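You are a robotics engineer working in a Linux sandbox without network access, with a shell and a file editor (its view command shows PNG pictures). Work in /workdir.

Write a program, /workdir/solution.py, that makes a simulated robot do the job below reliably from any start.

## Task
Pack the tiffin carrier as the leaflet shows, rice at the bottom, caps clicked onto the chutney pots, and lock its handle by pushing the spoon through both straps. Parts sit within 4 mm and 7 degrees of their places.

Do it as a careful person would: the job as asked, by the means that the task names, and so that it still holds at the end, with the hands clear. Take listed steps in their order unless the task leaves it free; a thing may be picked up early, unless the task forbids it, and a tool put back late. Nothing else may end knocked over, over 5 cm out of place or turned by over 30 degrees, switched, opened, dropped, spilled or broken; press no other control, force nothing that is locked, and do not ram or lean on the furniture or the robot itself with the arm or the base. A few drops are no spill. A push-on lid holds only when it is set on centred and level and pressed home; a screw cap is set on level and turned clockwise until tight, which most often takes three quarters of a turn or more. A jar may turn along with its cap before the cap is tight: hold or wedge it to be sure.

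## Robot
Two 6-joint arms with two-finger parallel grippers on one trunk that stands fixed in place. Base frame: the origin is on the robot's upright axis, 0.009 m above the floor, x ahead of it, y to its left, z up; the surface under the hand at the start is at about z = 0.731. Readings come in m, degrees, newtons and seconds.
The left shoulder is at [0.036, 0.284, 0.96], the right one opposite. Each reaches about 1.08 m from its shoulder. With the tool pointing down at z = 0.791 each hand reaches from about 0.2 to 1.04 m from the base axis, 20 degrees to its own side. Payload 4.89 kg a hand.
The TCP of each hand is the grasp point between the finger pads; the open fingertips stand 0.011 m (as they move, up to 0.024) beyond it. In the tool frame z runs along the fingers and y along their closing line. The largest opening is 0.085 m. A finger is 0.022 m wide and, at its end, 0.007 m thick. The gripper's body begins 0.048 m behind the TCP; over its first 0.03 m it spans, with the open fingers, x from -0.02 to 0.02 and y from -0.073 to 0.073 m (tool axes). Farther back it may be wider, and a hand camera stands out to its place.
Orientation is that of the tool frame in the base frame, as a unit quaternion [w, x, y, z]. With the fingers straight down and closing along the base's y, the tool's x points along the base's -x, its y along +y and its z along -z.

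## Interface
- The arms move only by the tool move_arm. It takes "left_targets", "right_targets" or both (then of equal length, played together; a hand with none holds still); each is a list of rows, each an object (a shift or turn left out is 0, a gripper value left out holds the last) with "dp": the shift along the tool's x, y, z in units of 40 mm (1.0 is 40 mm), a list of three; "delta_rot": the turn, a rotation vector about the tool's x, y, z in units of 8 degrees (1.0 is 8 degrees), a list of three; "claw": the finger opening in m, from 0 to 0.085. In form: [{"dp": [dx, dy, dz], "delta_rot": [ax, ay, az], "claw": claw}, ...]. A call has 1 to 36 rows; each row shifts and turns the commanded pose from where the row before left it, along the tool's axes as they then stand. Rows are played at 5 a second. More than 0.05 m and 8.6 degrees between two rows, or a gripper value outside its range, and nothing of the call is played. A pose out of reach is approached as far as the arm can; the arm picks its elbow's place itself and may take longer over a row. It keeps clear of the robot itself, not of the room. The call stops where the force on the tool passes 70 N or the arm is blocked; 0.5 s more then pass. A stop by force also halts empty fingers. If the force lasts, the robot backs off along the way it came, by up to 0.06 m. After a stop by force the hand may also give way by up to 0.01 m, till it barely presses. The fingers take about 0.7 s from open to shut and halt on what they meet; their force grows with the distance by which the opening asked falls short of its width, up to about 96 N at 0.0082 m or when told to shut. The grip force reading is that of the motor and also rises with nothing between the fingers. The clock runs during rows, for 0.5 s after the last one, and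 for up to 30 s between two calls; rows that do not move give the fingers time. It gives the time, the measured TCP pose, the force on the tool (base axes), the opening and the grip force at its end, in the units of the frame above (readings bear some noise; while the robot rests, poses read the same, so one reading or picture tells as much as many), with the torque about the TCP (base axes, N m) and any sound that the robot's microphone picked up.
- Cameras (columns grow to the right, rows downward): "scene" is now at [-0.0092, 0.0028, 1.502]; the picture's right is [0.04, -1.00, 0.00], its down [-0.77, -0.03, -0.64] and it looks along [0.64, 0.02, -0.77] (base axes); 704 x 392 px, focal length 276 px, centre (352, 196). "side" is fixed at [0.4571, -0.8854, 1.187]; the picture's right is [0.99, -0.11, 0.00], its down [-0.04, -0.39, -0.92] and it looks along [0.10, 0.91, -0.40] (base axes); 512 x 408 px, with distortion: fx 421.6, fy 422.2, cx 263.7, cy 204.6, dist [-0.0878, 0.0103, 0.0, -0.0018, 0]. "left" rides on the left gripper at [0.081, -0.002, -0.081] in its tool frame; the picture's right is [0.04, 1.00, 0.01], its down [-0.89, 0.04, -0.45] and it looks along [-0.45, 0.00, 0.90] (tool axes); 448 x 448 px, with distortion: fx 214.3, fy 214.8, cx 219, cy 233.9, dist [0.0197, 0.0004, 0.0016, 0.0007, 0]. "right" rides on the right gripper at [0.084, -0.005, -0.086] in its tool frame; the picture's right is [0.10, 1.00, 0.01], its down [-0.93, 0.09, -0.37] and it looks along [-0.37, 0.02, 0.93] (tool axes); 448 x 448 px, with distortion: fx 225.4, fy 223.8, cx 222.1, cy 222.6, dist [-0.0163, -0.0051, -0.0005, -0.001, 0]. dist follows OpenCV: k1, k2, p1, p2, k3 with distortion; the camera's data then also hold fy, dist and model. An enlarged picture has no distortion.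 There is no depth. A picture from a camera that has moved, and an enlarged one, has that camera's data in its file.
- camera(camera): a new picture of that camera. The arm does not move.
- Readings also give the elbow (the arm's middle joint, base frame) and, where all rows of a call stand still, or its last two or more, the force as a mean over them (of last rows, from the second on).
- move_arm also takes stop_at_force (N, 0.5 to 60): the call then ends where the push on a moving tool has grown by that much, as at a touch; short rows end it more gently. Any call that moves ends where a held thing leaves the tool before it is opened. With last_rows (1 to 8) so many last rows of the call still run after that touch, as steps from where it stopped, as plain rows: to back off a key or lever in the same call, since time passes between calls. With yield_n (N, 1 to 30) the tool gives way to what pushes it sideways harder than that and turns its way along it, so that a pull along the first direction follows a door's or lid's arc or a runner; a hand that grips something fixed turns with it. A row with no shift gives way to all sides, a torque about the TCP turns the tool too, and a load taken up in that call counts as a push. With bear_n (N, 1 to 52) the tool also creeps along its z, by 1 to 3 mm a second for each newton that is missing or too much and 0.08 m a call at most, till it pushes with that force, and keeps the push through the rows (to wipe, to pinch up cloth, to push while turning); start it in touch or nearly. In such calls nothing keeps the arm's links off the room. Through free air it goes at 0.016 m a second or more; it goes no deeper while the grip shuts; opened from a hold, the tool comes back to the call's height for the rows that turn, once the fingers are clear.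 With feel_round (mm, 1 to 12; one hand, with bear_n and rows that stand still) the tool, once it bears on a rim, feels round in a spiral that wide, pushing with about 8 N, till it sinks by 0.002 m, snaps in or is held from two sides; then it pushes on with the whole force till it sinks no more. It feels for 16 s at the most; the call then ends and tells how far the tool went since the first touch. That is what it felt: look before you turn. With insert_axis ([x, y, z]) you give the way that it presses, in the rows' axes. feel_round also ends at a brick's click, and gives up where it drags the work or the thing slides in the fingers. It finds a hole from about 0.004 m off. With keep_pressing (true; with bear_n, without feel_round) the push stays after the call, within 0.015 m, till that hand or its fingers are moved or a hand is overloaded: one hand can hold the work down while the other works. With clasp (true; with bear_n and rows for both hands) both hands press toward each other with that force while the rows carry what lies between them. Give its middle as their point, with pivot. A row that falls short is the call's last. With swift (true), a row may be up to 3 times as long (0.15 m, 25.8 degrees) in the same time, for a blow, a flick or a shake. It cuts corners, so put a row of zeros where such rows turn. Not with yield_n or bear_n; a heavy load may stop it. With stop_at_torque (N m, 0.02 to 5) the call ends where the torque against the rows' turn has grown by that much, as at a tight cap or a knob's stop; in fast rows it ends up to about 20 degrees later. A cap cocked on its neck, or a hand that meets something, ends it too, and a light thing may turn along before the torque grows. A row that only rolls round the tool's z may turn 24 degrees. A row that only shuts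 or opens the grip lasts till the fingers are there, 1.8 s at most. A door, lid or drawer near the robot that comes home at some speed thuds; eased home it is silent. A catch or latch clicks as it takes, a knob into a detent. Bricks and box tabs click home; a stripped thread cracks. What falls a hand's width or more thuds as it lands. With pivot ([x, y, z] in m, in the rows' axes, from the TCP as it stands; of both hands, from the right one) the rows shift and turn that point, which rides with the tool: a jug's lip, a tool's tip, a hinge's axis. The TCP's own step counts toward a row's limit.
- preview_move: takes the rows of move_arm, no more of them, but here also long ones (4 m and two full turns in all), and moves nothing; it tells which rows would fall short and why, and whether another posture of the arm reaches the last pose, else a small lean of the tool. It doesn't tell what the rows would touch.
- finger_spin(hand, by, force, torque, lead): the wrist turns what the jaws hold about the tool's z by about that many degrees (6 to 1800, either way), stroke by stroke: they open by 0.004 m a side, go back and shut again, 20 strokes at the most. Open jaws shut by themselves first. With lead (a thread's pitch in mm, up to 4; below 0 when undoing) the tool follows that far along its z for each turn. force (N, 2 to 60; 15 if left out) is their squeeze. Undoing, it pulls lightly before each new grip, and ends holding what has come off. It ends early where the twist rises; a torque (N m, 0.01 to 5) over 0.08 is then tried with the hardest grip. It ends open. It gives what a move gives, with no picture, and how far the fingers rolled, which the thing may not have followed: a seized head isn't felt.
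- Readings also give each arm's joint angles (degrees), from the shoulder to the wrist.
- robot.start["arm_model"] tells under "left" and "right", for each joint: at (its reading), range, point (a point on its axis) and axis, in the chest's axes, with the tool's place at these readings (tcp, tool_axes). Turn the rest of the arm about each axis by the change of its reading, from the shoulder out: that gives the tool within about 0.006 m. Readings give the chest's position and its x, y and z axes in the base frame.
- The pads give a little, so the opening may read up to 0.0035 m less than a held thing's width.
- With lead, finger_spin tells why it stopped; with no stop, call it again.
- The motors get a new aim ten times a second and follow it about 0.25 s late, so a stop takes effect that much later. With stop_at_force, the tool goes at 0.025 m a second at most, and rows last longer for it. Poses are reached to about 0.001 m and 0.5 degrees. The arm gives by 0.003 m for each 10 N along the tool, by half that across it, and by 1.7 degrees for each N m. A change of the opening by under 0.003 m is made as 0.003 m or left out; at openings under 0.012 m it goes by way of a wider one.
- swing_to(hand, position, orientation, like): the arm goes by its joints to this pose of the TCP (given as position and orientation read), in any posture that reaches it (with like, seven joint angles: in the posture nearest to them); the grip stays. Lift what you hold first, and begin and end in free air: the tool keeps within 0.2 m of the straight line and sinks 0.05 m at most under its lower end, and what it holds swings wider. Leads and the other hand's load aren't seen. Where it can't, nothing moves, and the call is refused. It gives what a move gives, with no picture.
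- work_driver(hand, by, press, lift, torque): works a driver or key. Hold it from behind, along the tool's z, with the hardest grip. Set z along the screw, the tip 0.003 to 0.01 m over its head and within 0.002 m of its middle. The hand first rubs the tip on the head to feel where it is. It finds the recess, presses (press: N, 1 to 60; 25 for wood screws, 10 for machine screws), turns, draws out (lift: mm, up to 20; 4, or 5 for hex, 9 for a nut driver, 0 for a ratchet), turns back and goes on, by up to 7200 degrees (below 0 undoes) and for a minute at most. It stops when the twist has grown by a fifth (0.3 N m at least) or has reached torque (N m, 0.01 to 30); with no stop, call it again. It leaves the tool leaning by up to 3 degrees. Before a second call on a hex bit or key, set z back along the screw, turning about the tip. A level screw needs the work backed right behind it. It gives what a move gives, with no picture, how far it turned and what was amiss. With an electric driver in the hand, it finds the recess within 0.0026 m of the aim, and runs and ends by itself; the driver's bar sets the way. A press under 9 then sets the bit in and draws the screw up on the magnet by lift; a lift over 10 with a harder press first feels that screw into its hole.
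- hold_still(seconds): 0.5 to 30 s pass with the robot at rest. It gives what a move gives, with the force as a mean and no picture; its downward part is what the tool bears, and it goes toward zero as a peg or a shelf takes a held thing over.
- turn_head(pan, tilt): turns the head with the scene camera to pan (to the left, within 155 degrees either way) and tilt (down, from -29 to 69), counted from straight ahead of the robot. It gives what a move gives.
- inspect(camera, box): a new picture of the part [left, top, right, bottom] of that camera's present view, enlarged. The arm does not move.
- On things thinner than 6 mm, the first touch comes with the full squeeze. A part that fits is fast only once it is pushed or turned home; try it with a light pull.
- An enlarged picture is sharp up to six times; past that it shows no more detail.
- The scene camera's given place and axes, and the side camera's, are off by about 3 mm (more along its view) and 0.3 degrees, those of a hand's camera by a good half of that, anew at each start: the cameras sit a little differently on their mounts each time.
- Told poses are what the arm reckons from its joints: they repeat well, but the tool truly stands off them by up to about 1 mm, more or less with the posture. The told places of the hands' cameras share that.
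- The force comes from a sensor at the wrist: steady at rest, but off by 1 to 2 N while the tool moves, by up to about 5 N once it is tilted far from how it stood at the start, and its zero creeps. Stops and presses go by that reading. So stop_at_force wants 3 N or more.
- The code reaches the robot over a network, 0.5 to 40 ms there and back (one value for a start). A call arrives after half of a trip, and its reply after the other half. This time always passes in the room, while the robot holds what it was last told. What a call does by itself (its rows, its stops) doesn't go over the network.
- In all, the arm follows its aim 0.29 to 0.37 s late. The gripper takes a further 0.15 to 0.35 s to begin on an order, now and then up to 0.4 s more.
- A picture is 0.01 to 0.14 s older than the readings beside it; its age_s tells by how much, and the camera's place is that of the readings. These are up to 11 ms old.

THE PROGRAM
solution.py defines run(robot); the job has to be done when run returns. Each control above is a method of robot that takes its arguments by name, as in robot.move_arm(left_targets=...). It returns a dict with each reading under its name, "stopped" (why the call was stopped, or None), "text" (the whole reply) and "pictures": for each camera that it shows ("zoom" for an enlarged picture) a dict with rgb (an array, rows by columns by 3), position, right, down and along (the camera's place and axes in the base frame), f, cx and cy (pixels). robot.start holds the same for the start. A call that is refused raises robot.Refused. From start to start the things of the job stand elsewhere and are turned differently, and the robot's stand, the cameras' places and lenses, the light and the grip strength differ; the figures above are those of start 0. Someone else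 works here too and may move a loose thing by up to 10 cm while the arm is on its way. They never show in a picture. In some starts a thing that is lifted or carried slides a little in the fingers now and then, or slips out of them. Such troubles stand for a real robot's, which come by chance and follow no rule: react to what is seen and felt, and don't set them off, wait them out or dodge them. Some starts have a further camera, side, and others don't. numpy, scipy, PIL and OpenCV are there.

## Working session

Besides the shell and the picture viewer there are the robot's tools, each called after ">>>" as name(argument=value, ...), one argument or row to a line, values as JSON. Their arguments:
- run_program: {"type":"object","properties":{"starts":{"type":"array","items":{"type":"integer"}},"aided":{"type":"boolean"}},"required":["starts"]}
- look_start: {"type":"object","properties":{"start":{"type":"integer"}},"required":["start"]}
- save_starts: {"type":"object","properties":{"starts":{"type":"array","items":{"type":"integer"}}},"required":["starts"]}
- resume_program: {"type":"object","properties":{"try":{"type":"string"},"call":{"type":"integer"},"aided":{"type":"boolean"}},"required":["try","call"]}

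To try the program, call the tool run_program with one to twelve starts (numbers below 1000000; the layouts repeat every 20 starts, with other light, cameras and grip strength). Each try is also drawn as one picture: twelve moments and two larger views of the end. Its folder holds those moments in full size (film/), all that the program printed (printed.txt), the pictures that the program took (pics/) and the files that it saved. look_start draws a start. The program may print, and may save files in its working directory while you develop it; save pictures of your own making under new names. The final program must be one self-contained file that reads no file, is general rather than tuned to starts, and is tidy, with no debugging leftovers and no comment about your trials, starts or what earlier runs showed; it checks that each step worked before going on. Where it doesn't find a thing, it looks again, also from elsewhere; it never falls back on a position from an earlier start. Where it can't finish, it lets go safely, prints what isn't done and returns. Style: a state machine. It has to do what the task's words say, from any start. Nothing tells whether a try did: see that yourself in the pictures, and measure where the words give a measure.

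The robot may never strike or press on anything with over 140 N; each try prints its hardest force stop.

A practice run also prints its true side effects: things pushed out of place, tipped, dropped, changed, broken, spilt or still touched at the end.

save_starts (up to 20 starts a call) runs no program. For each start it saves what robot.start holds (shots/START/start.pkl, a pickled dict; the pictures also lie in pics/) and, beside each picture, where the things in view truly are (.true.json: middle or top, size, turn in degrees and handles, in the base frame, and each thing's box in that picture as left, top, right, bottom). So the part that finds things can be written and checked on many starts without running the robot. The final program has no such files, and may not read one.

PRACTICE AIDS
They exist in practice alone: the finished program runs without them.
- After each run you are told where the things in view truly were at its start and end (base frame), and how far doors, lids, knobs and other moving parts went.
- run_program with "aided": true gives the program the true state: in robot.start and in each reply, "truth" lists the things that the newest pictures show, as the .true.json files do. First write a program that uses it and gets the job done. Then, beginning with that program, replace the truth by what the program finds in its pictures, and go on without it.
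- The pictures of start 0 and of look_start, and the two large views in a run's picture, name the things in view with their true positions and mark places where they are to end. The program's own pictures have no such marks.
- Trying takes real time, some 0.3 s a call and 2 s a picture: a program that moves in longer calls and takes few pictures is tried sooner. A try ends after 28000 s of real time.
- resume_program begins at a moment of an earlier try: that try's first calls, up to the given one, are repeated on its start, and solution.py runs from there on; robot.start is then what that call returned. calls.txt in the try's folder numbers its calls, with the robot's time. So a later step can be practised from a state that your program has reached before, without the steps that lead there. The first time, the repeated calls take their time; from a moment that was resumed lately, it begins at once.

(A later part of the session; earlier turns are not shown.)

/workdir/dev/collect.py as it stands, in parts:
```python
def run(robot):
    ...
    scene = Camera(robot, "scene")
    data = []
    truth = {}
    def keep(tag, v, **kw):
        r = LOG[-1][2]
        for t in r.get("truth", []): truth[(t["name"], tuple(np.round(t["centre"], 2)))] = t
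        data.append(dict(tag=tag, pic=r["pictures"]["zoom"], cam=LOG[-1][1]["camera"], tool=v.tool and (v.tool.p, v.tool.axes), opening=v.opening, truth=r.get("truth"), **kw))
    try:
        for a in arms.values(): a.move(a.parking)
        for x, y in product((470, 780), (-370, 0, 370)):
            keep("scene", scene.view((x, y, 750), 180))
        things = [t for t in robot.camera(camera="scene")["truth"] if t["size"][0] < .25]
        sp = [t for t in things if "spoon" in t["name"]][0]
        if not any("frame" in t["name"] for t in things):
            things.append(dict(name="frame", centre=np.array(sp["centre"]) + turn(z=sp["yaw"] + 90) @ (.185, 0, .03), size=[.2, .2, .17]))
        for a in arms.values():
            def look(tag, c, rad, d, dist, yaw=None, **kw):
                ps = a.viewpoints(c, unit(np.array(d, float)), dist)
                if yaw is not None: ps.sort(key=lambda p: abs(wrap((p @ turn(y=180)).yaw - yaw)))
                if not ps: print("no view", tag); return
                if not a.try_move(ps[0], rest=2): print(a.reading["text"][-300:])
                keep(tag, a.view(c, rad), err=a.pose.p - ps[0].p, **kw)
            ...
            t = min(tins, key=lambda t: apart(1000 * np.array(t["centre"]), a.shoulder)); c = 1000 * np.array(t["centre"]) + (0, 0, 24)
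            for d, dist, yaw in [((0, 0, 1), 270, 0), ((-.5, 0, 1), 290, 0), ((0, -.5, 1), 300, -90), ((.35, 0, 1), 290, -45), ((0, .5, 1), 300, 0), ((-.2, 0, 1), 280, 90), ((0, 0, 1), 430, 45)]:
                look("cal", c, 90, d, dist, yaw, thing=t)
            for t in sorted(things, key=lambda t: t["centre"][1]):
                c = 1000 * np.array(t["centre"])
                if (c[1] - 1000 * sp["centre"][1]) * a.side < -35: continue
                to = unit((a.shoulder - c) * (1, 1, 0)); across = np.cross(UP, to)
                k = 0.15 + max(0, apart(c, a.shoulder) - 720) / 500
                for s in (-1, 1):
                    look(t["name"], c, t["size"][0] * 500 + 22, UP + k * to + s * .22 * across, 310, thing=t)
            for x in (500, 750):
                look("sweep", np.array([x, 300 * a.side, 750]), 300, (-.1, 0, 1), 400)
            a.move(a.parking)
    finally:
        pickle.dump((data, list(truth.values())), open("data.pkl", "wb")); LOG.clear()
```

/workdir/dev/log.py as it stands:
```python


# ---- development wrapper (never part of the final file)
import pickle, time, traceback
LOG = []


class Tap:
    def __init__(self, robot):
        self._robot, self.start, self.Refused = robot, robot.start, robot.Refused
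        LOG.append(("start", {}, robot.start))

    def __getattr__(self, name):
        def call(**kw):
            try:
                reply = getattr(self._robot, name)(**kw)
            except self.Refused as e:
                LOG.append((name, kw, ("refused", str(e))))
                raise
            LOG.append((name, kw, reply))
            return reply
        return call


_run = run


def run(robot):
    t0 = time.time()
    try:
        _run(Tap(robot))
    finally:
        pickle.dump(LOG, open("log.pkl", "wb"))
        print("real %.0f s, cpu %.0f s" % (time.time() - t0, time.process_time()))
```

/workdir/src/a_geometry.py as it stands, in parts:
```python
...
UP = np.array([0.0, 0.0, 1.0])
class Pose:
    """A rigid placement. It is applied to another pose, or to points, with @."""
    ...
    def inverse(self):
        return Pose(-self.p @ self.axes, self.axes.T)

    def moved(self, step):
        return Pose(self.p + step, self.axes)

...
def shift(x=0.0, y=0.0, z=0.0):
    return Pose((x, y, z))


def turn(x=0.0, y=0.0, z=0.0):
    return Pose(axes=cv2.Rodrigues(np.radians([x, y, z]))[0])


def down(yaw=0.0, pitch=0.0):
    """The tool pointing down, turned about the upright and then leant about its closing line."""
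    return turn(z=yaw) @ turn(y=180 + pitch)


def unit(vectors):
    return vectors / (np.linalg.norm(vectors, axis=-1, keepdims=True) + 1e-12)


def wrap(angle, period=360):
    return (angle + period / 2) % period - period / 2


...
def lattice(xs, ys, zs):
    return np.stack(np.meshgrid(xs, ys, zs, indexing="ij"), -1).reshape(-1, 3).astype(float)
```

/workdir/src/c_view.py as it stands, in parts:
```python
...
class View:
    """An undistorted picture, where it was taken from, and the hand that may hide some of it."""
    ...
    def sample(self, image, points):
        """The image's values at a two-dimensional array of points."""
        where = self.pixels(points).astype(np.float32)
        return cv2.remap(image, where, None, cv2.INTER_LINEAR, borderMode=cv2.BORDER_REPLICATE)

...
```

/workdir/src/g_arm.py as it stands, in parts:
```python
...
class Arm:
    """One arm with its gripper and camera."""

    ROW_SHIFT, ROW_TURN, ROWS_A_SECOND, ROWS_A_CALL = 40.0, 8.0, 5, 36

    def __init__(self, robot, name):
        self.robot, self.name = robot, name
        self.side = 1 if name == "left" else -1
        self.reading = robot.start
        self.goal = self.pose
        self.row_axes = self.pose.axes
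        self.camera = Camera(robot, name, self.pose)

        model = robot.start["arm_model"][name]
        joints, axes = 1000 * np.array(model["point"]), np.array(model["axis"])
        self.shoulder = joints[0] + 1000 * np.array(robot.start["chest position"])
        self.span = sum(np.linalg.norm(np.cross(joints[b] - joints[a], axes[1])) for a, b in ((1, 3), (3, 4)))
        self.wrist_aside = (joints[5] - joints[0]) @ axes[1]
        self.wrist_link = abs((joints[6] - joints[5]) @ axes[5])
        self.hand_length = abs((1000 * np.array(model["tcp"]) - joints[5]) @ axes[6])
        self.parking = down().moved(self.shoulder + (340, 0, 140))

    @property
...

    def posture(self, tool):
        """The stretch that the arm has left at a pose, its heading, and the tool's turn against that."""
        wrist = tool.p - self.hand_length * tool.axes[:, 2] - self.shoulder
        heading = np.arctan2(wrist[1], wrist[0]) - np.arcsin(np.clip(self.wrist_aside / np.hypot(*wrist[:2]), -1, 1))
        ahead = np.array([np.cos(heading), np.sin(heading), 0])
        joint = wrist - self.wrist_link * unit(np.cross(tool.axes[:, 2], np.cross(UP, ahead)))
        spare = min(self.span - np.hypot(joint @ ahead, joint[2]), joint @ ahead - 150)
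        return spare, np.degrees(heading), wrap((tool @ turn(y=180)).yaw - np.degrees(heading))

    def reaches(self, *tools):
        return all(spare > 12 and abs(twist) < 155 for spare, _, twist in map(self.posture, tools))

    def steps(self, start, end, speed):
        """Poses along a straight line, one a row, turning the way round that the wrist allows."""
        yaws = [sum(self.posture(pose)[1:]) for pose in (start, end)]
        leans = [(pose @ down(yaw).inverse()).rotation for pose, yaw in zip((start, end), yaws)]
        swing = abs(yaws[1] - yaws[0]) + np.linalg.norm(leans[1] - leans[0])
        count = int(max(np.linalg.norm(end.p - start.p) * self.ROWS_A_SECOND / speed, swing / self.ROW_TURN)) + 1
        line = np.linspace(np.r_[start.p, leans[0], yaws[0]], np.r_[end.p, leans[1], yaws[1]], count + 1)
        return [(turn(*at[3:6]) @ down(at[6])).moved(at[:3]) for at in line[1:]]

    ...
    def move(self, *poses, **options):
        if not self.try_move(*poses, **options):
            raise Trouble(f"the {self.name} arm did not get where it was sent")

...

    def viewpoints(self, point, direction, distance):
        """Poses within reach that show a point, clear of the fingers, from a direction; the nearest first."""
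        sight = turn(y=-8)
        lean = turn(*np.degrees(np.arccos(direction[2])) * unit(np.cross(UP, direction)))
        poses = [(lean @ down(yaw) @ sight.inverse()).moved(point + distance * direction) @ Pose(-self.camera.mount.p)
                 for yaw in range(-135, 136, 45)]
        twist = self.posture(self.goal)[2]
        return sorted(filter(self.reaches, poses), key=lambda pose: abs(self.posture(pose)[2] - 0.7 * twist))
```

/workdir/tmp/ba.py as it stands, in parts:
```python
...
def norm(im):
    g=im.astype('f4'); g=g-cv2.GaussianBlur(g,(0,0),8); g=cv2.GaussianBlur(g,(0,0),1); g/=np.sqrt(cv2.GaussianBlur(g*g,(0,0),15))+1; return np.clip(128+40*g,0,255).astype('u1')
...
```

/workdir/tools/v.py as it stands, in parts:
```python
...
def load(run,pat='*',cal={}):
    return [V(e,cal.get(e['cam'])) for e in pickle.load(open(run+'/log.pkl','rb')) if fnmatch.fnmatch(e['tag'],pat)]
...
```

View /workdir/runs/016_start3/film.png

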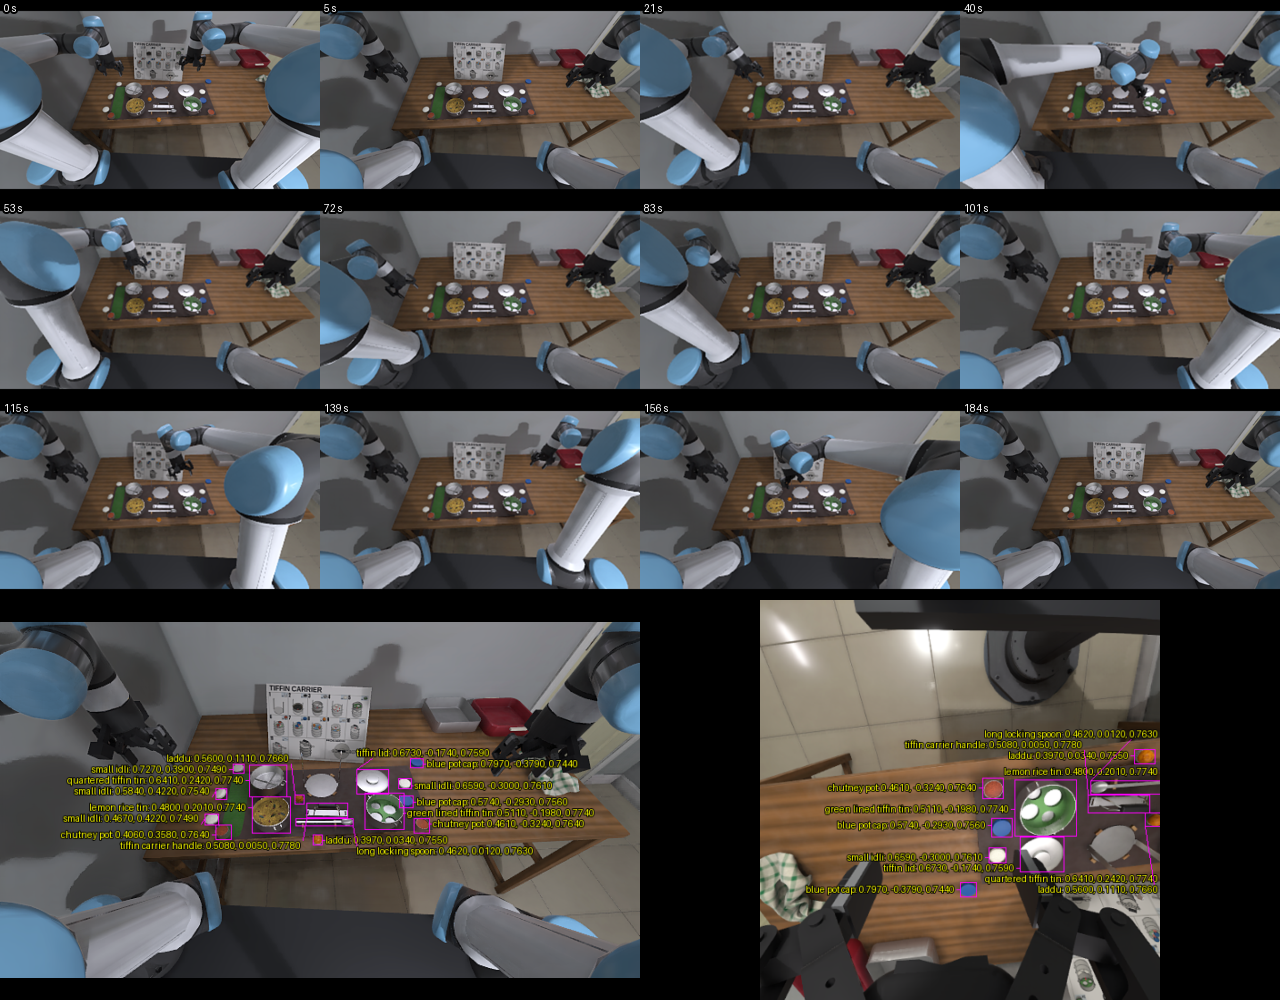

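```bash
cd /workdir; cat > tools/d.py <<'E'
import sys,pickle,glob,fnmatch,json,types
import numpy as np,cv2
np.set_printoptions(precision=2,suppress=True,linewidth=200)
for _f in sorted(glob.glob('/workdir/src/*.py')): exec(compile(open(_f).read(),_f,'exec'))
def data(run):
    return pickle.load(open(run+'/data.pkl','rb'))
def mkview(e,corr=Pose()):
    return View(e['pic'],corr,e['tool'] and Pose(*e['tool']),e['opening'])
def sheet(ims,cols,out='/workdir/tmp/a.png',k=1):
    if k!=1: ims=[cv2.resize(i,None,fx=k,fy=k,interpolation=cv2.INTER_AREA) for i in ims]
    rows=[ims[i:i+cols] for i in range(0,len(ims),cols)]
    W=max(sum(i.shape[1] for i in r) for r in rows); Hh=sum(max(i.shape[0] for i in r) for r in rows)
    M=np.zeros((Hh,W,3),np.uint8); y=0
    for r in rows:
        x=0
        for i in r: M[y:y+i.shape[0],x:x+i.shape[1]]=i if i.ndim==3 else i[...,None]; x+=i.shape[1]
        y+=max(i.shape[0] for i in r)
    cv2.imwrite(out,M[...,::-1])
def label(im,t):
    im=np.ascontiguousarray(im).copy(); cv2.putText(im,str(t),(3,16),0,0.55,(255,255,0),1); return im
E
python3 - <<'E'
import sys; sys.path.insert(0,'tools')
from d import *
ims=[]
for r in ('016_start1','016_start3'):
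    D,T=data('runs/'+r)
    print({(t['name'],str(t['centre']),str(t['size']),t['yaw']) for t in T if t['size'][0]>.21 or 'frame' in t['name']})
    for e in D:
        if e['cam']=='left':
            P=Pose(*e['tool']); W=P.p-242*P.axes[:,2]-[60,420,960]; h=np.arctan2(W[1],W[0])+np.arcsin(134/np.hypot(*W[:2])); f=np.array([np.cos(h),np.sin(h),0]); n=np.cross(UP,f)
            J=W-100*unit(np.cross(P.axes[:,2],n))+134*n+[60,420,960]
            if J[1]>440: print(e['tag'],e['err'],P.p,'J4',J)
        if e['tag']=='sweep': ims.append(e['pic']['rgb'])
sheet(ims,4)
E
```

```text
set()
cal [-0.16 -0.18  0.41] [527.4 313.9 991.1] J4 [ 432.71  524.11 1233.05]
cal [ 0.41  0.54 -0.66] [418.9 291.1 988.7] J4 [ 256.45  446.08 1205.73]
lemon rice tin [-0.5  -0.22  0.07] [705.  264.2 996.2] J4 [ 616.21  452.82 1239.12]
quartered tiffin tin [-0.23  0.56  0.14] [520.  278.  994.1] J4 [ 431.08  461.72 1240.15]
laddu [-0.52  0.42 -0.06] [509.3 377.3 989.9] J4 [ 383.15  530.83 1236.9 ]
chutney pot [-0.64  0.6  -0.13] [457.2 383.8 987.5] J4 [ 328.03  529.72 1236.37]
small idli [-0.4   0.07 -0.1 ] [699.4 408.1 987.1] J4 [ 570.83  565.05 1230.66]
small idli [ 66.91 -58.34   7.21] [507.3 465.9 970.8] J4 [ 342.85  576.07 1212.81]
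small idli [ 1.03  0.9  -0.12] [464.5 383.1 977.3] J4 [ 350.31  453.32 1211.45]
small idli [-19.37 -62.16   4.36] [503.9 465.  968. ] J4 [ 345.59  569.01 1211.04]
small idli [-0.4  -0.22  0.32] [546.2 384.9 977.7] J4 [ 433.64  456.55 1211.91]
set()
cal [ 0.42 -0.36  0.14] [547.5 298.8 982.3] J4 [ 456.46  513.96 1222.64]
lemon rice tin [-0.69 -0.09  0.21] [539.8 262.3 986.1] J4 [ 458.96  449.68 1232.37]
quartered tiffin tin [-0.37 -0.34  0.57] [690.9 301.3 989.6] J4 [ 592.55  481.44 1233.45]
chutney pot [ 15.78 -28.94   2.71] [442.8 430.8 970.5] J4 [ 285.21  563.1  1217.17]
small idli [-58.5  -46.15   6.98] [682.9 442.4 961.9] J4 [ 538.35  588.73 1203.09]
small idli [ 82.17 -52.43   4.56] [561.2 466.7 960.3] J4 [ 402.32  583.91 1201.85]
small idli [-0.31  0.25 -0.18] [501.5 379.9 970.9] J4 [ 388.44  452.05 1205.01]
small idli [-28.88 -59.66   2.87] [567.2 459.5 963.6] J4 [ 414.44  578.65 1206.39]
small idli [-0.66 -1.08 -0.09] [618.1 378.6 976. ] J4 [ 508.02  452.55 1210.37]
```

View /workdir/tmp/a.png

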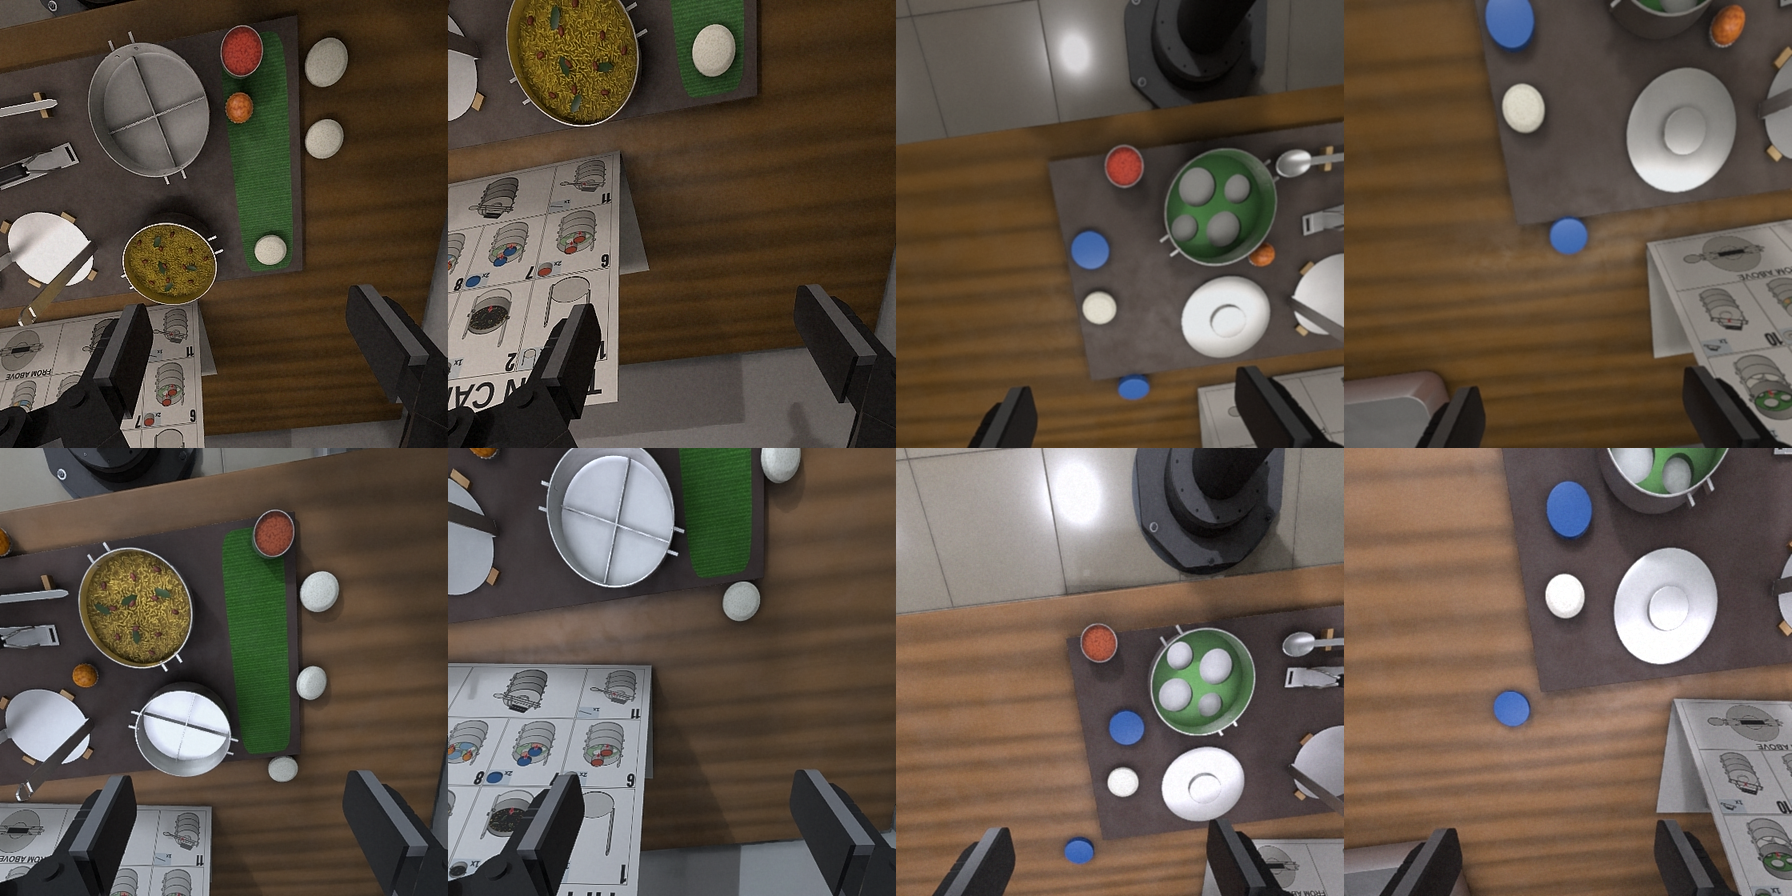

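```bash
cd /workdir
python3 - <<'E'
import sys; sys.path.insert(0,'tools')
from d import *
ims=[]
for i in range(10):
    s=pickle.load(open('shots/%d/start.pkl'%i,'rb')); v=View(s['pictures']['scene'],Pose())
    b=[t for f in glob.glob('shots/%d/pics/*.true.json'%i) for t in json.load(open(f))['things'] if 'spoon' in t['name']][0]
    F=turn(z=b['yaw']+90).moved(1000*np.array(b['centre']))@shift(185,0,-24)
    g=F@lattice(np.arange(500,-400,-4),np.arange(800,-600,-4),[0]); im=v.sample(v.rgb,g.reshape(225,350,3)).copy()
    for y in (640,360,-360): cv2.line(im,((800-y)//4,0),((800-y)//4,225),(0,255,0),1)
    ims.append(label(im,i))
sheet(ims,4,k=1.3)
E
```

```text
(no output)
```

View /workdir/tmp/a.png

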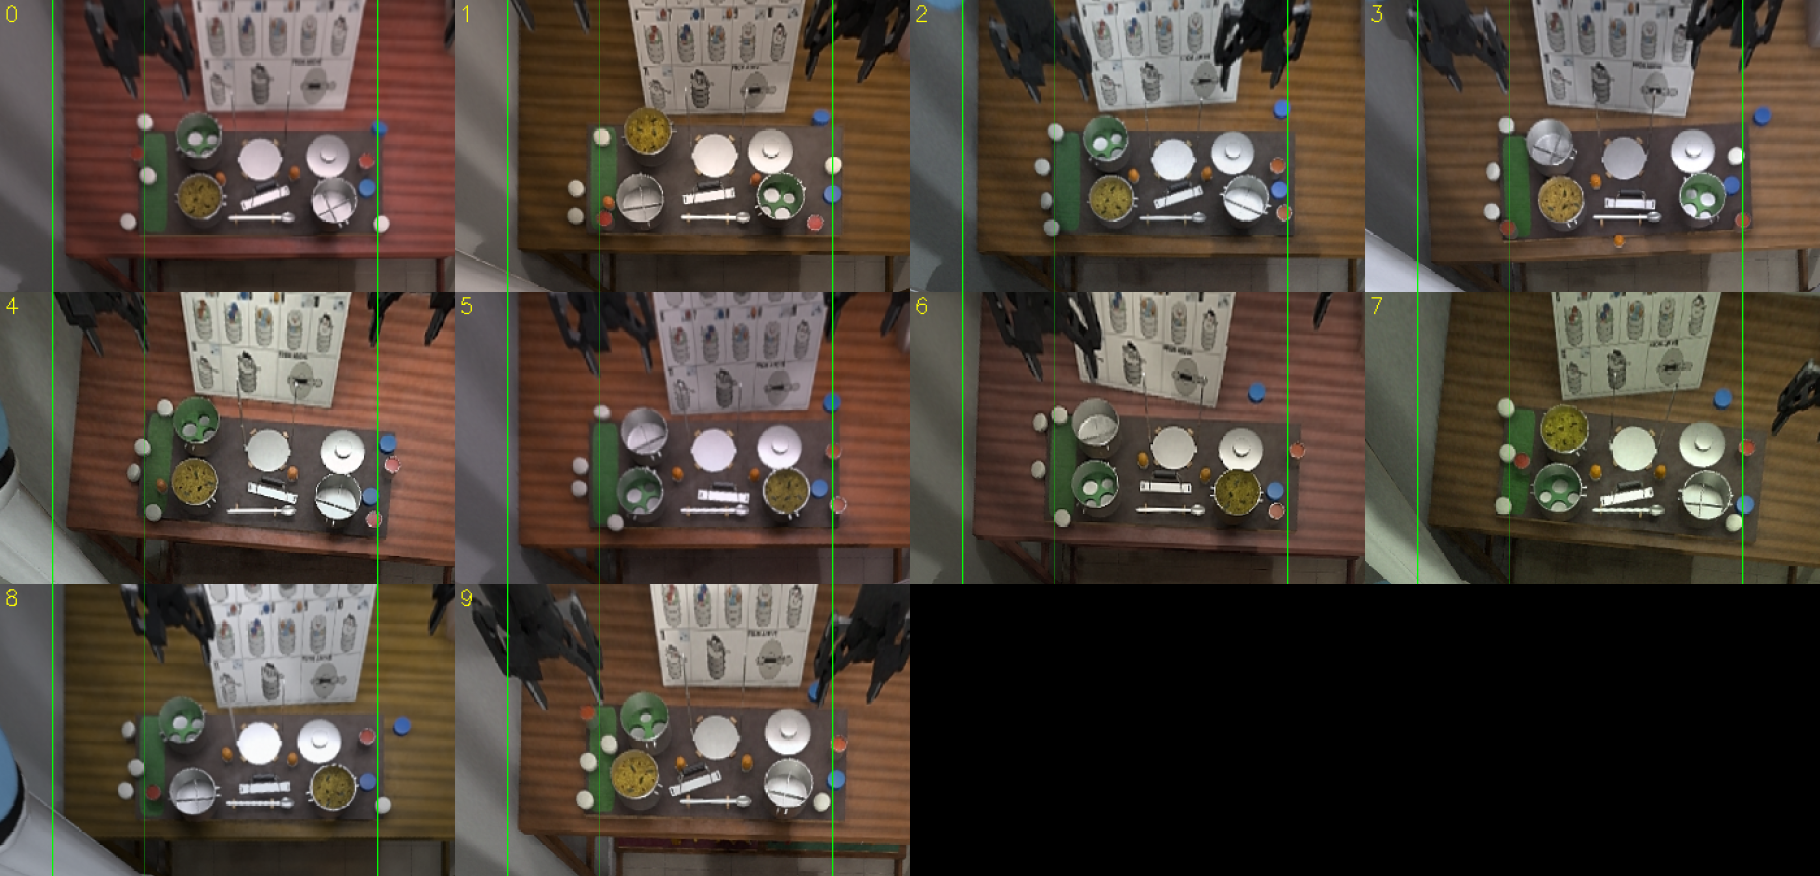

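```bash
cd /workdir; python3 - <<'E'
s=open('src/g_arm.py').read()
s=s.replace('''        self.parking = down().moved(self.shoulder + (340, 0, 140))
''','''        self.parking = down().moved(self.shoulder + (440, self.wrist_aside, 220))
        self.bench = Pose()
''')
a=s.index('    def posture('); b=s.index('    def steps(')
s=s[:a]+'''    def posture(self, tool):
        """The arm's heading at a tool pose, the tool's turn against that, and where the forearm ends."""
        wrist = tool.p - self.hand_length * tool.axes[:, 2] - self.shoulder
        heading = np.arctan2(wrist[1], wrist[0]) - np.arcsin(np.clip(self.wrist_aside / np.hypot(*wrist[:2]), -1, 1))
        across = np.array([-np.sin(heading), np.cos(heading), 0])
        joint = wrist - self.wrist_link * unit(np.cross(tool.axes[:, 2], across)) - self.wrist_aside * across
        return np.degrees(heading), wrap((tool @ turn(y=180)).yaw - np.degrees(heading)), joint

    def reaches(self, *tools):
        """Whether the poses lie within the joints' ranges and keep the forearm over the bench, away from walls."""
        return all(abs(twist) < 155 and np.hypot(*joint[:2]) > 130 and np.linalg.norm(joint) < self.span - 12
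                   and abs((self.bench.inverse() @ (self.shoulder + joint))[1]) < self.ELBOW_ROOM
                   for _, twist, joint in map(self.posture, tools))

'''+s[b:]
s=s.replace("sum(self.posture(pose)[1:])","sum(self.posture(pose)[:2])")
s=s.replace("ROWS_A_CALL = 40.0, 8.0, 5, 36\n","ROWS_A_CALL = 40.0, 8.0, 5, 36\n    ELBOW_ROOM = 535.0\n")
a=s.index('    def viewpoints(')
s=s[:a]+'''    def viewpoint(self, point, direction, distance, yaw):
        """The pose whose camera sees a point, clear of the fingers, from a direction."""
        direction = unit(np.array(direction, float))
        lean = turn(*np.degrees(np.arccos(direction[2])) * unit(np.cross(UP, direction)))
        return (lean @ down(yaw, 8)).moved(point + distance * direction) @ Pose(-self.camera.mount.p)
'''
open('src/g_arm.py','w').write(s)
s=open('dev/collect.py').read()
s=s.replace('''                ps = a.viewpoints(c, unit(np.array(d, float)), dist)
                if yaw is not None: ps.sort(key=lambda p: abs(wrap((p @ turn(y=180)).yaw - yaw)))
''','''                ps = [p for dy in (0,.15,.3,.45) for y in sorted(range(-135,136,45),key=lambda y:abs(y-(yaw or 0))) for p in [a.viewpoint(c, np.array(d)-(0,dy*a.side,0), dist, y)] if a.reaches(p)]
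''')
s=s.replace('''        for a in arms.values():
            def look''','''        for a in arms.values():
            a.bench = turn(z=sp["yaw"] + 90).moved(1000 * np.array(sp["centre"])); a.ELBOW_ROOM = 500
            a.parking = down().moved(a.bench @ (-70, 330 * a.side, 420)); a.move(a.parking)
        for a in arms.values():
            def look''')
s=s.replace("for s in (-1, 1):","for s in (-1, 1) if c[1] < 250 else (-2.2, -.2):")
open('dev/collect.py','w').write(s)
E
cat src/a_geometry.py src/b_gripper.py src/c_view.py src/g_arm.py dev/collect.py dev/log.py > solution.py; python3 -c "import solution"
```

```text
(no output)
```

>>> run_program(
  starts=[0,2,4,6,7,9],
  aided=true,
)

```text
start 0: the program ran to its end; ended at 158 s after 132 calls; force stops 0; side effects: none; picture: runs/017_start0/film.png
truly, at the start (base frame, m): lemon rice tin middle [0.543, 0.198, 0.765], turned 90.0 degrees; quartered tiffin tin middle [0.547, -0.185, 0.765], turned 28.0 degrees; green lined tiffin tin middle [0.72, 0.209, 0.765], turned 128.0 degrees; small idli middle [0.508, -0.338, 0.753], turned -135.0 degrees; small idli middle [0.495, 0.426, 0.742], turned -145.0 degrees; small idli middle [0.628, 0.367, 0.753], turned -174.0 degrees; small idli middle [0.798, 0.386, 0.742], turned 47.0 degrees; chutney pot middle [0.68, 0.393, 0.756], turned 78.0 degrees; laddu middle [0.62, 0.148, 0.758], turned 24.0 degrees; chutney pot middle [0.681, -0.281, 0.756], turned -163.0 degrees; laddu middle [0.646, -0.071, 0.758], turned -7.0 degrees; tiffin lid middle [0.711, -0.173, 0.751], turned -32.0 degrees; tiffin carrier handle middle [0.578, 0.012, 0.77], turned -68.0 degrees; long locking spoon middle [0.511, 0.021, 0.755], turned -88.0 degrees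; blue pot cap middle [0.616, -0.292, 0.748], turned 21.0 degrees; blue pot cap middle [0.802, -0.325, 0.744], turned -16.0 degrees
truly, at the end (base frame, m): lemon rice tin middle [0.543, 0.198, 0.765], turned 90.0 degrees; quartered tiffin tin middle [0.547, -0.185, 0.765], turned 28.0 degrees; green lined tiffin tin middle [0.72, 0.209, 0.765], turned 128.0 degrees; small idli middle [0.508, -0.338, 0.753], turned -135.0 degrees; small idli middle [0.495, 0.426, 0.742], turned -145.0 degrees; small idli middle [0.628, 0.367, 0.753], turned -174.0 degrees; small idli middle [0.798, 0.386, 0.742], turned 47.0 degrees; chutney pot middle [0.68, 0.393, 0.756], turned 78.0 degrees; laddu middle [0.62, 0.148, 0.758], turned 24.0 degrees; chutney pot middle [0.681, -0.281, 0.756], turned -163.0 degrees; laddu middle [0.646, -0.071, 0.758], turned -7.0 degrees; tiffin lid middle [0.711, -0.173, 0.751], turned -32.0 degrees; tiffin carrier handle middle [0.578, 0.012, 0.77], turned -68.0 degrees; long locking spoon middle [0.511, 0.021, 0.755], turned -88.0 degrees; blue pot cap middle [0.616, -0.292, 0.748], turned 21.0 degrees; blue pot cap middle [0.802, -0.325, 0.744], turned -16.0 degrees
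real 105 s, cpu 2 s

start 2: the program ran to its end; ended at 158 s after 132 calls; force stops 0; side effects: none; picture: runs/017_start2/film.png
truly, at the start (base frame, m): lemon rice tin middle [0.495, 0.153, 0.768], turned 82.0 degrees; quartered tiffin tin middle [0.475, -0.233, 0.768], turned 64.0 degrees; green lined tiffin tin middle [0.668, 0.16, 0.768], turned 144.0 degrees; small idli middle [0.442, 0.345, 0.756], turned -31.0 degrees; small idli middle [0.527, 0.361, 0.75], turned -15.0 degrees; small idli middle [0.635, 0.369, 0.745], turned -146.0 degrees; small idli middle [0.727, 0.318, 0.756], turned 69.0 degrees; chutney pot middle [0.439, -0.348, 0.759], turned 17.0 degrees; laddu middle [0.58, 0.091, 0.761], turned 0.0 degrees; chutney pot middle [0.579, -0.336, 0.759], turned -58.0 degrees; laddu middle [0.573, -0.129, 0.761], turned -75.0 degrees; tiffin lid middle [0.642, -0.212, 0.754], turned -21.0 degrees; tiffin carrier handle middle [0.517, -0.04, 0.772], turned 105.0 degrees; long locking spoon middle [0.45, -0.019, 0.758], turned -93.0 degrees; blue pot cap middle [0.52, -0.345, 0.751], turned 137.0 degrees; blue pot cap middle [0.774, -0.371, 0.739], turned -42.0 degrees
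truly, at the end (base frame, m): lemon rice tin middle [0.495, 0.153, 0.768], turned 82.0 degrees; quartered tiffin tin middle [0.475, -0.233, 0.768], turned 64.0 degrees; green lined tiffin tin middle [0.668, 0.16, 0.768], turned 144.0 degrees; small idli middle [0.442, 0.345, 0.756], turned -31.0 degrees; small idli middle [0.527, 0.361, 0.75], turned -15.0 degrees; small idli middle [0.635, 0.369, 0.745], turned -146.0 degrees; small idli middle [0.727, 0.318, 0.756], turned 69.0 degrees; chutney pot middle [0.439, -0.348, 0.759], turned 17.0 degrees; laddu middle [0.58, 0.091, 0.761], turned 0.0 degrees; chutney pot middle [0.579, -0.336, 0.759], turned -58.0 degrees; laddu middle [0.573, -0.129, 0.761], turned -75.0 degrees; tiffin lid middle [0.642, -0.212, 0.754], turned -21.0 degrees; tiffin carrier handle middle [0.517, -0.04, 0.772], turned 105.0 degrees; long locking spoon middle [0.45, -0.019, 0.758], turned -93.0 degrees; blue pot cap middle [0.52, -0.345, 0.751], turned 137.0 degrees; blue pot cap middle [0.774, -0.371, 0.739], turned -42.0 degrees
real 105 s, cpu 2 s

start 4: the program ran to its end; ended at 160 s after 132 calls; force stops 0; side effects: none; picture: runs/017_start4/film.png
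truly, at the start (base frame, m): lemon rice tin middle [0.57, 0.215, 0.777], turned -141.0 degrees; quartered tiffin tin middle [0.521, -0.196, 0.777], turned -20.0 degrees; green lined tiffin tin middle [0.747, 0.207, 0.777], turned -19.0 degrees; small idli middle [0.509, 0.352, 0.764], turned 118.0 degrees; small idli middle [0.636, 0.412, 0.757], turned 74.0 degrees; small idli middle [0.705, 0.381, 0.764], turned -6.0 degrees; small idli middle [0.821, 0.31, 0.764], turned -93.0 degrees; chutney pot middle [0.466, -0.305, 0.767], turned -5.0 degrees; laddu middle [0.584, 0.323, 0.769], turned 13.0 degrees; chutney pot middle [0.626, -0.362, 0.767], turned 163.0 degrees; laddu middle [0.614, -0.069, 0.769], turned -96.0 degrees; tiffin lid middle [0.687, -0.224, 0.762], turned -166.0 degrees; tiffin carrier handle middle [0.566, -0.007, 0.781], turned 74.0 degrees; long locking spoon middle [0.506, 0.026, 0.767], turned -91.0 degrees; blue pot cap middle [0.547, -0.303, 0.759], turned -21.0 degrees; blue pot cap middle [0.706, -0.359, 0.759], turned -122.0 degrees
truly, at the end (base frame, m): lemon rice tin middle [0.57, 0.215, 0.777], turned -141.0 degrees; quartered tiffin tin middle [0.521, -0.196, 0.777], turned -20.0 degrees; green lined tiffin tin middle [0.747, 0.207, 0.777], turned -19.0 degrees; small idli middle [0.509, 0.352, 0.764], turned 118.0 degrees; small idli middle [0.636, 0.412, 0.757], turned 74.0 degrees; small idli middle [0.705, 0.381, 0.764], turned -6.0 degrees; small idli middle [0.821, 0.31, 0.764], turned -93.0 degrees; chutney pot middle [0.466, -0.305, 0.767], turned -5.0 degrees; laddu middle [0.584, 0.323, 0.769], turned 13.0 degrees; chutney pot middle [0.626, -0.362, 0.767], turned 163.0 degrees; laddu middle [0.614, -0.069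, 0.769], turned -96.0 degrees; tiffin lid middle [0.687, -0.224, 0.762], turned -166.0 degrees; tiffin carrier handle middle [0.566, -0.007, 0.781], turned 74.0 degrees; long locking spoon middle [0.506, 0.026, 0.767], turned -91.0 degrees; blue pot cap middle [0.547, -0.303, 0.759], turned -21.0 degrees; blue pot cap middle [0.706, -0.359, 0.759], turned -122.0 degrees
real 108 s, cpu 2 s

start 6: the program ran to its end; ended at 163 s after 132 calls; force stops 0; side effects: none; picture: runs/017_start6/film.png
truly, at the start (base frame, m): lemon rice tin middle [0.552, -0.161, 0.781], turned 86.0 degrees; quartered tiffin tin middle [0.733, 0.249, 0.781], turned -160.0 degrees; green lined tiffin tin middle [0.558, 0.243, 0.781], turned -35.0 degrees; small idli middle [0.63, 0.431, 0.759], turned 143.0 degrees; small idli middle [0.483, 0.35, 0.768], turned -149.0 degrees; small idli middle [0.787, 0.368, 0.768], turned -2.0 degrees; small idli middle [0.771, 0.43, 0.759], turned 106.0 degrees; chutney pot middle [0.516, -0.282, 0.771], turned 149.0 degrees; laddu middle [0.659, 0.115, 0.773], turned -91.0 degrees; chutney pot middle [0.695, -0.337, 0.771], turned 130.0 degrees; laddu middle [0.621, -0.072, 0.773], turned -172.0 degrees; tiffin lid middle [0.711, -0.177, 0.766], turned 114.0 degrees; tiffin carrier handle middle [0.591, 0.045, 0.785], turned 90.0 degrees; long locking spoon middle [0.516, 0.028, 0.77], turned -88.0 degrees; blue pot cap middle [0.589, -0.282, 0.763], turned 75.0 degrees; blue pot cap middle [0.896, -0.221, 0.751], turned 75.0 degrees
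truly, at the end (base frame, m): lemon rice tin middle [0.552, -0.161, 0.781], turned 86.0 degrees; quartered tiffin tin middle [0.733, 0.249, 0.781], turned -160.0 degrees; green lined tiffin tin middle [0.558, 0.243, 0.781], turned -35.0 degrees; small idli middle [0.63, 0.431, 0.759], turned 143.0 degrees; small idli middle [0.483, 0.35, 0.768], turned -149.0 degrees; small idli middle [0.787, 0.368, 0.768], turned -2.0 degrees; small idli middle [0.771, 0.43, 0.759], turned 106.0 degrees; chutney pot middle [0.516, -0.282, 0.771], turned 149.0 degrees; laddu middle [0.659, 0.115, 0.773], turned -91.0 degrees; chutney pot middle [0.695, -0.337, 0.771], turned 130.0 degrees; laddu middle [0.621, -0.072, 0.773], turned -172.0 degrees; tiffin lid middle [0.711, -0.177, 0.766], turned 114.0 degrees; tiffin carrier handle middle [0.591, 0.045, 0.785], turned 90.0 degrees; long locking spoon middle [0.516, 0.028, 0.77], turned -88.0 degrees; blue pot cap middle [0.589, -0.282, 0.763], turned 75.0 degrees; blue pot cap middle [0.896, -0.221, 0.751], turned 75.0 degrees
real 109 s, cpu 2 s

start 7: the program ran to its end; ended at 156 s after 132 calls; force stops 0; side effects: none; picture: runs/017_start7/film.png
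truly, at the start (base frame, m): lemon rice tin middle [0.668, 0.177, 0.772], turned 48.0 degrees; quartered tiffin tin middle [0.538, -0.248, 0.772], turned -88.0 degrees; green lined tiffin tin middle [0.5, 0.172, 0.772], turned 95.0 degrees; small idli middle [0.742, 0.369, 0.758], turned 52.0 degrees; small idli middle [0.607, 0.345, 0.758], turned -39.0 degrees; small idli middle [0.45, 0.336, 0.758], turned -90.0 degrees; small idli middle [0.496, -0.352, 0.758], turned 84.0 degrees; chutney pot middle [0.579, 0.293, 0.761], turned 8.0 degrees; laddu middle [0.584, 0.076, 0.764], turned -22.0 degrees; chutney pot middle [0.708, -0.352, 0.761], turned 81.0 degrees; laddu middle [0.61, -0.113, 0.764], turned 94.0 degrees; tiffin lid middle [0.721, -0.229, 0.756], turned -24.0 degrees; tiffin carrier handle middle [0.534, -0.027, 0.776], turned 109.0 degrees; long locking spoon middle [0.487, -0.035, 0.761], turned -82.0 degrees; blue pot cap middle [0.556, -0.379, 0.753], turned 20.0 degrees; blue pot cap middle [0.876, -0.273, 0.741], turned 13.0 degrees
truly, at the end (base frame, m): lemon rice tin middle [0.668, 0.177, 0.772], turned 48.0 degrees; quartered tiffin tin middle [0.538, -0.248, 0.772], turned -88.0 degrees; green lined tiffin tin middle [0.5, 0.172, 0.772], turned 95.0 degrees; small idli middle [0.742, 0.369, 0.758], turned 52.0 degrees; small idli middle [0.607, 0.345, 0.758], turned -39.0 degrees; small idli middle [0.45, 0.336, 0.758], turned -90.0 degrees; small idli middle [0.496, -0.352, 0.758], turned 84.0 degrees; chutney pot middle [0.579, 0.293, 0.761], turned 8.0 degrees; laddu middle [0.584, 0.076, 0.764], turned -22.0 degrees; chutney pot middle [0.708, -0.352, 0.761], turned 81.0 degrees; laddu middle [0.61, -0.113, 0.764], turned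 94.0 degrees; tiffin lid middle [0.721, -0.229, 0.756], turned -24.0 degrees; tiffin carrier handle middle [0.534, -0.027, 0.776], turned 109.0 degrees; long locking spoon middle [0.487, -0.035, 0.761], turned -82.0 degrees; blue pot cap middle [0.556, -0.379, 0.753], turned 20.0 degrees; blue pot cap middle [0.876, -0.273, 0.741], turned 13.0 degrees
real 103 s, cpu 2 s

start 9: the program ran to its end; ended at 159 s after 128 calls; force stops 0; side effects: none; picture: runs/017_start9/film.png
truly, at the start (base frame, m): lemon rice tin middle [0.668, 0.2, 0.776], turned -122.0 degrees; quartered tiffin tin middle [0.61, -0.234, 0.776], turned 163.0 degrees; green lined tiffin tin middle [0.831, 0.16, 0.776], turned -172.0 degrees; small idli middle [0.639, 0.365, 0.762], turned 137.0 degrees; small idli middle [0.798, 0.281, 0.762], turned 35.0 degrees; small idli middle [0.751, 0.346, 0.762], turned 59.0 degrees; small idli middle [0.578, -0.34, 0.762], turned -49.0 degrees; chutney pot middle [0.88, 0.331, 0.765], turned 35.0 degrees; laddu middle [0.716, 0.071, 0.768], turned -99.0 degrees; chutney pot middle [0.731, -0.396, 0.765], turned -110.0 degrees; laddu middle [0.707, -0.125, 0.768], turned -119.0 degrees; tiffin lid middle [0.802, -0.258, 0.76], turned 147.0 degrees; tiffin carrier handle middle [0.668, 0.032, 0.78], turned -75.0 degrees; long locking spoon middle [0.601, -0.023, 0.765], turned -94.0 degrees; blue pot cap middle [0.643, -0.39, 0.757], turned 178.0 degrees; blue pot cap middle [0.926, -0.359, 0.745], turned 169.0 degrees
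truly, at the end (base frame, m): lemon rice tin middle [0.668, 0.2, 0.776], turned -122.0 degrees; quartered tiffin tin middle [0.61, -0.234, 0.776], turned 163.0 degrees; green lined tiffin tin middle [0.831, 0.16, 0.776], turned -172.0 degrees; small idli middle [0.639, 0.365, 0.762], turned 137.0 degrees; small idli middle [0.798, 0.281, 0.762], turned 35.0 degrees; small idli middle [0.751, 0.346, 0.762], turned 59.0 degrees; small idli middle [0.578, -0.34, 0.762], turned -49.0 degrees; chutney pot middle [0.88, 0.331, 0.765], turned 35.0 degrees; laddu middle [0.716, 0.071, 0.768], turned -99.0 degrees; chutney pot middle [0.731, -0.396, 0.765], turned -110.0 degrees; laddu middle [0.707, -0.125, 0.768], turned -119.0 degrees; tiffin lid middle [0.802, -0.258, 0.76], turned 147.0 degrees; tiffin carrier handle middle [0.668, 0.032, 0.78], turned -75.0 degrees; long locking spoon middle [0.601, -0.023, 0.765], turned -94.0 degrees; blue pot cap middle [0.643, -0.39, 0.757], turned 178.0 degrees; blue pot cap middle [0.926, -0.359, 0.745], turned 169.0 degrees
real 104 s, cpu 2 s
```

```bash
cd /workdir
python3 - <<'E'
import sys; sys.path.insert(0,'tools')
from d import *
ims=[]
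for r in sorted(glob.glob('runs/01[67]_*')):
    D,T=data(r)
    for n,k in (('chutney pot',0),('chutney pot',3),('laddu',0),('small idli',2),('blue pot cap',0),('frame',0),('frame',-1),('quartered tiffin tin',0),('tiffin carrier handle',0)):
        es=[e for e in D if e['tag']==n]
        ims.append(label(es[min(k,len(es)-1)]['pic']['rgb'],r[-1]) if es else ims[-1]*0)
sheet(ims,9,k=.5)
E
```

```text
(no output)
```

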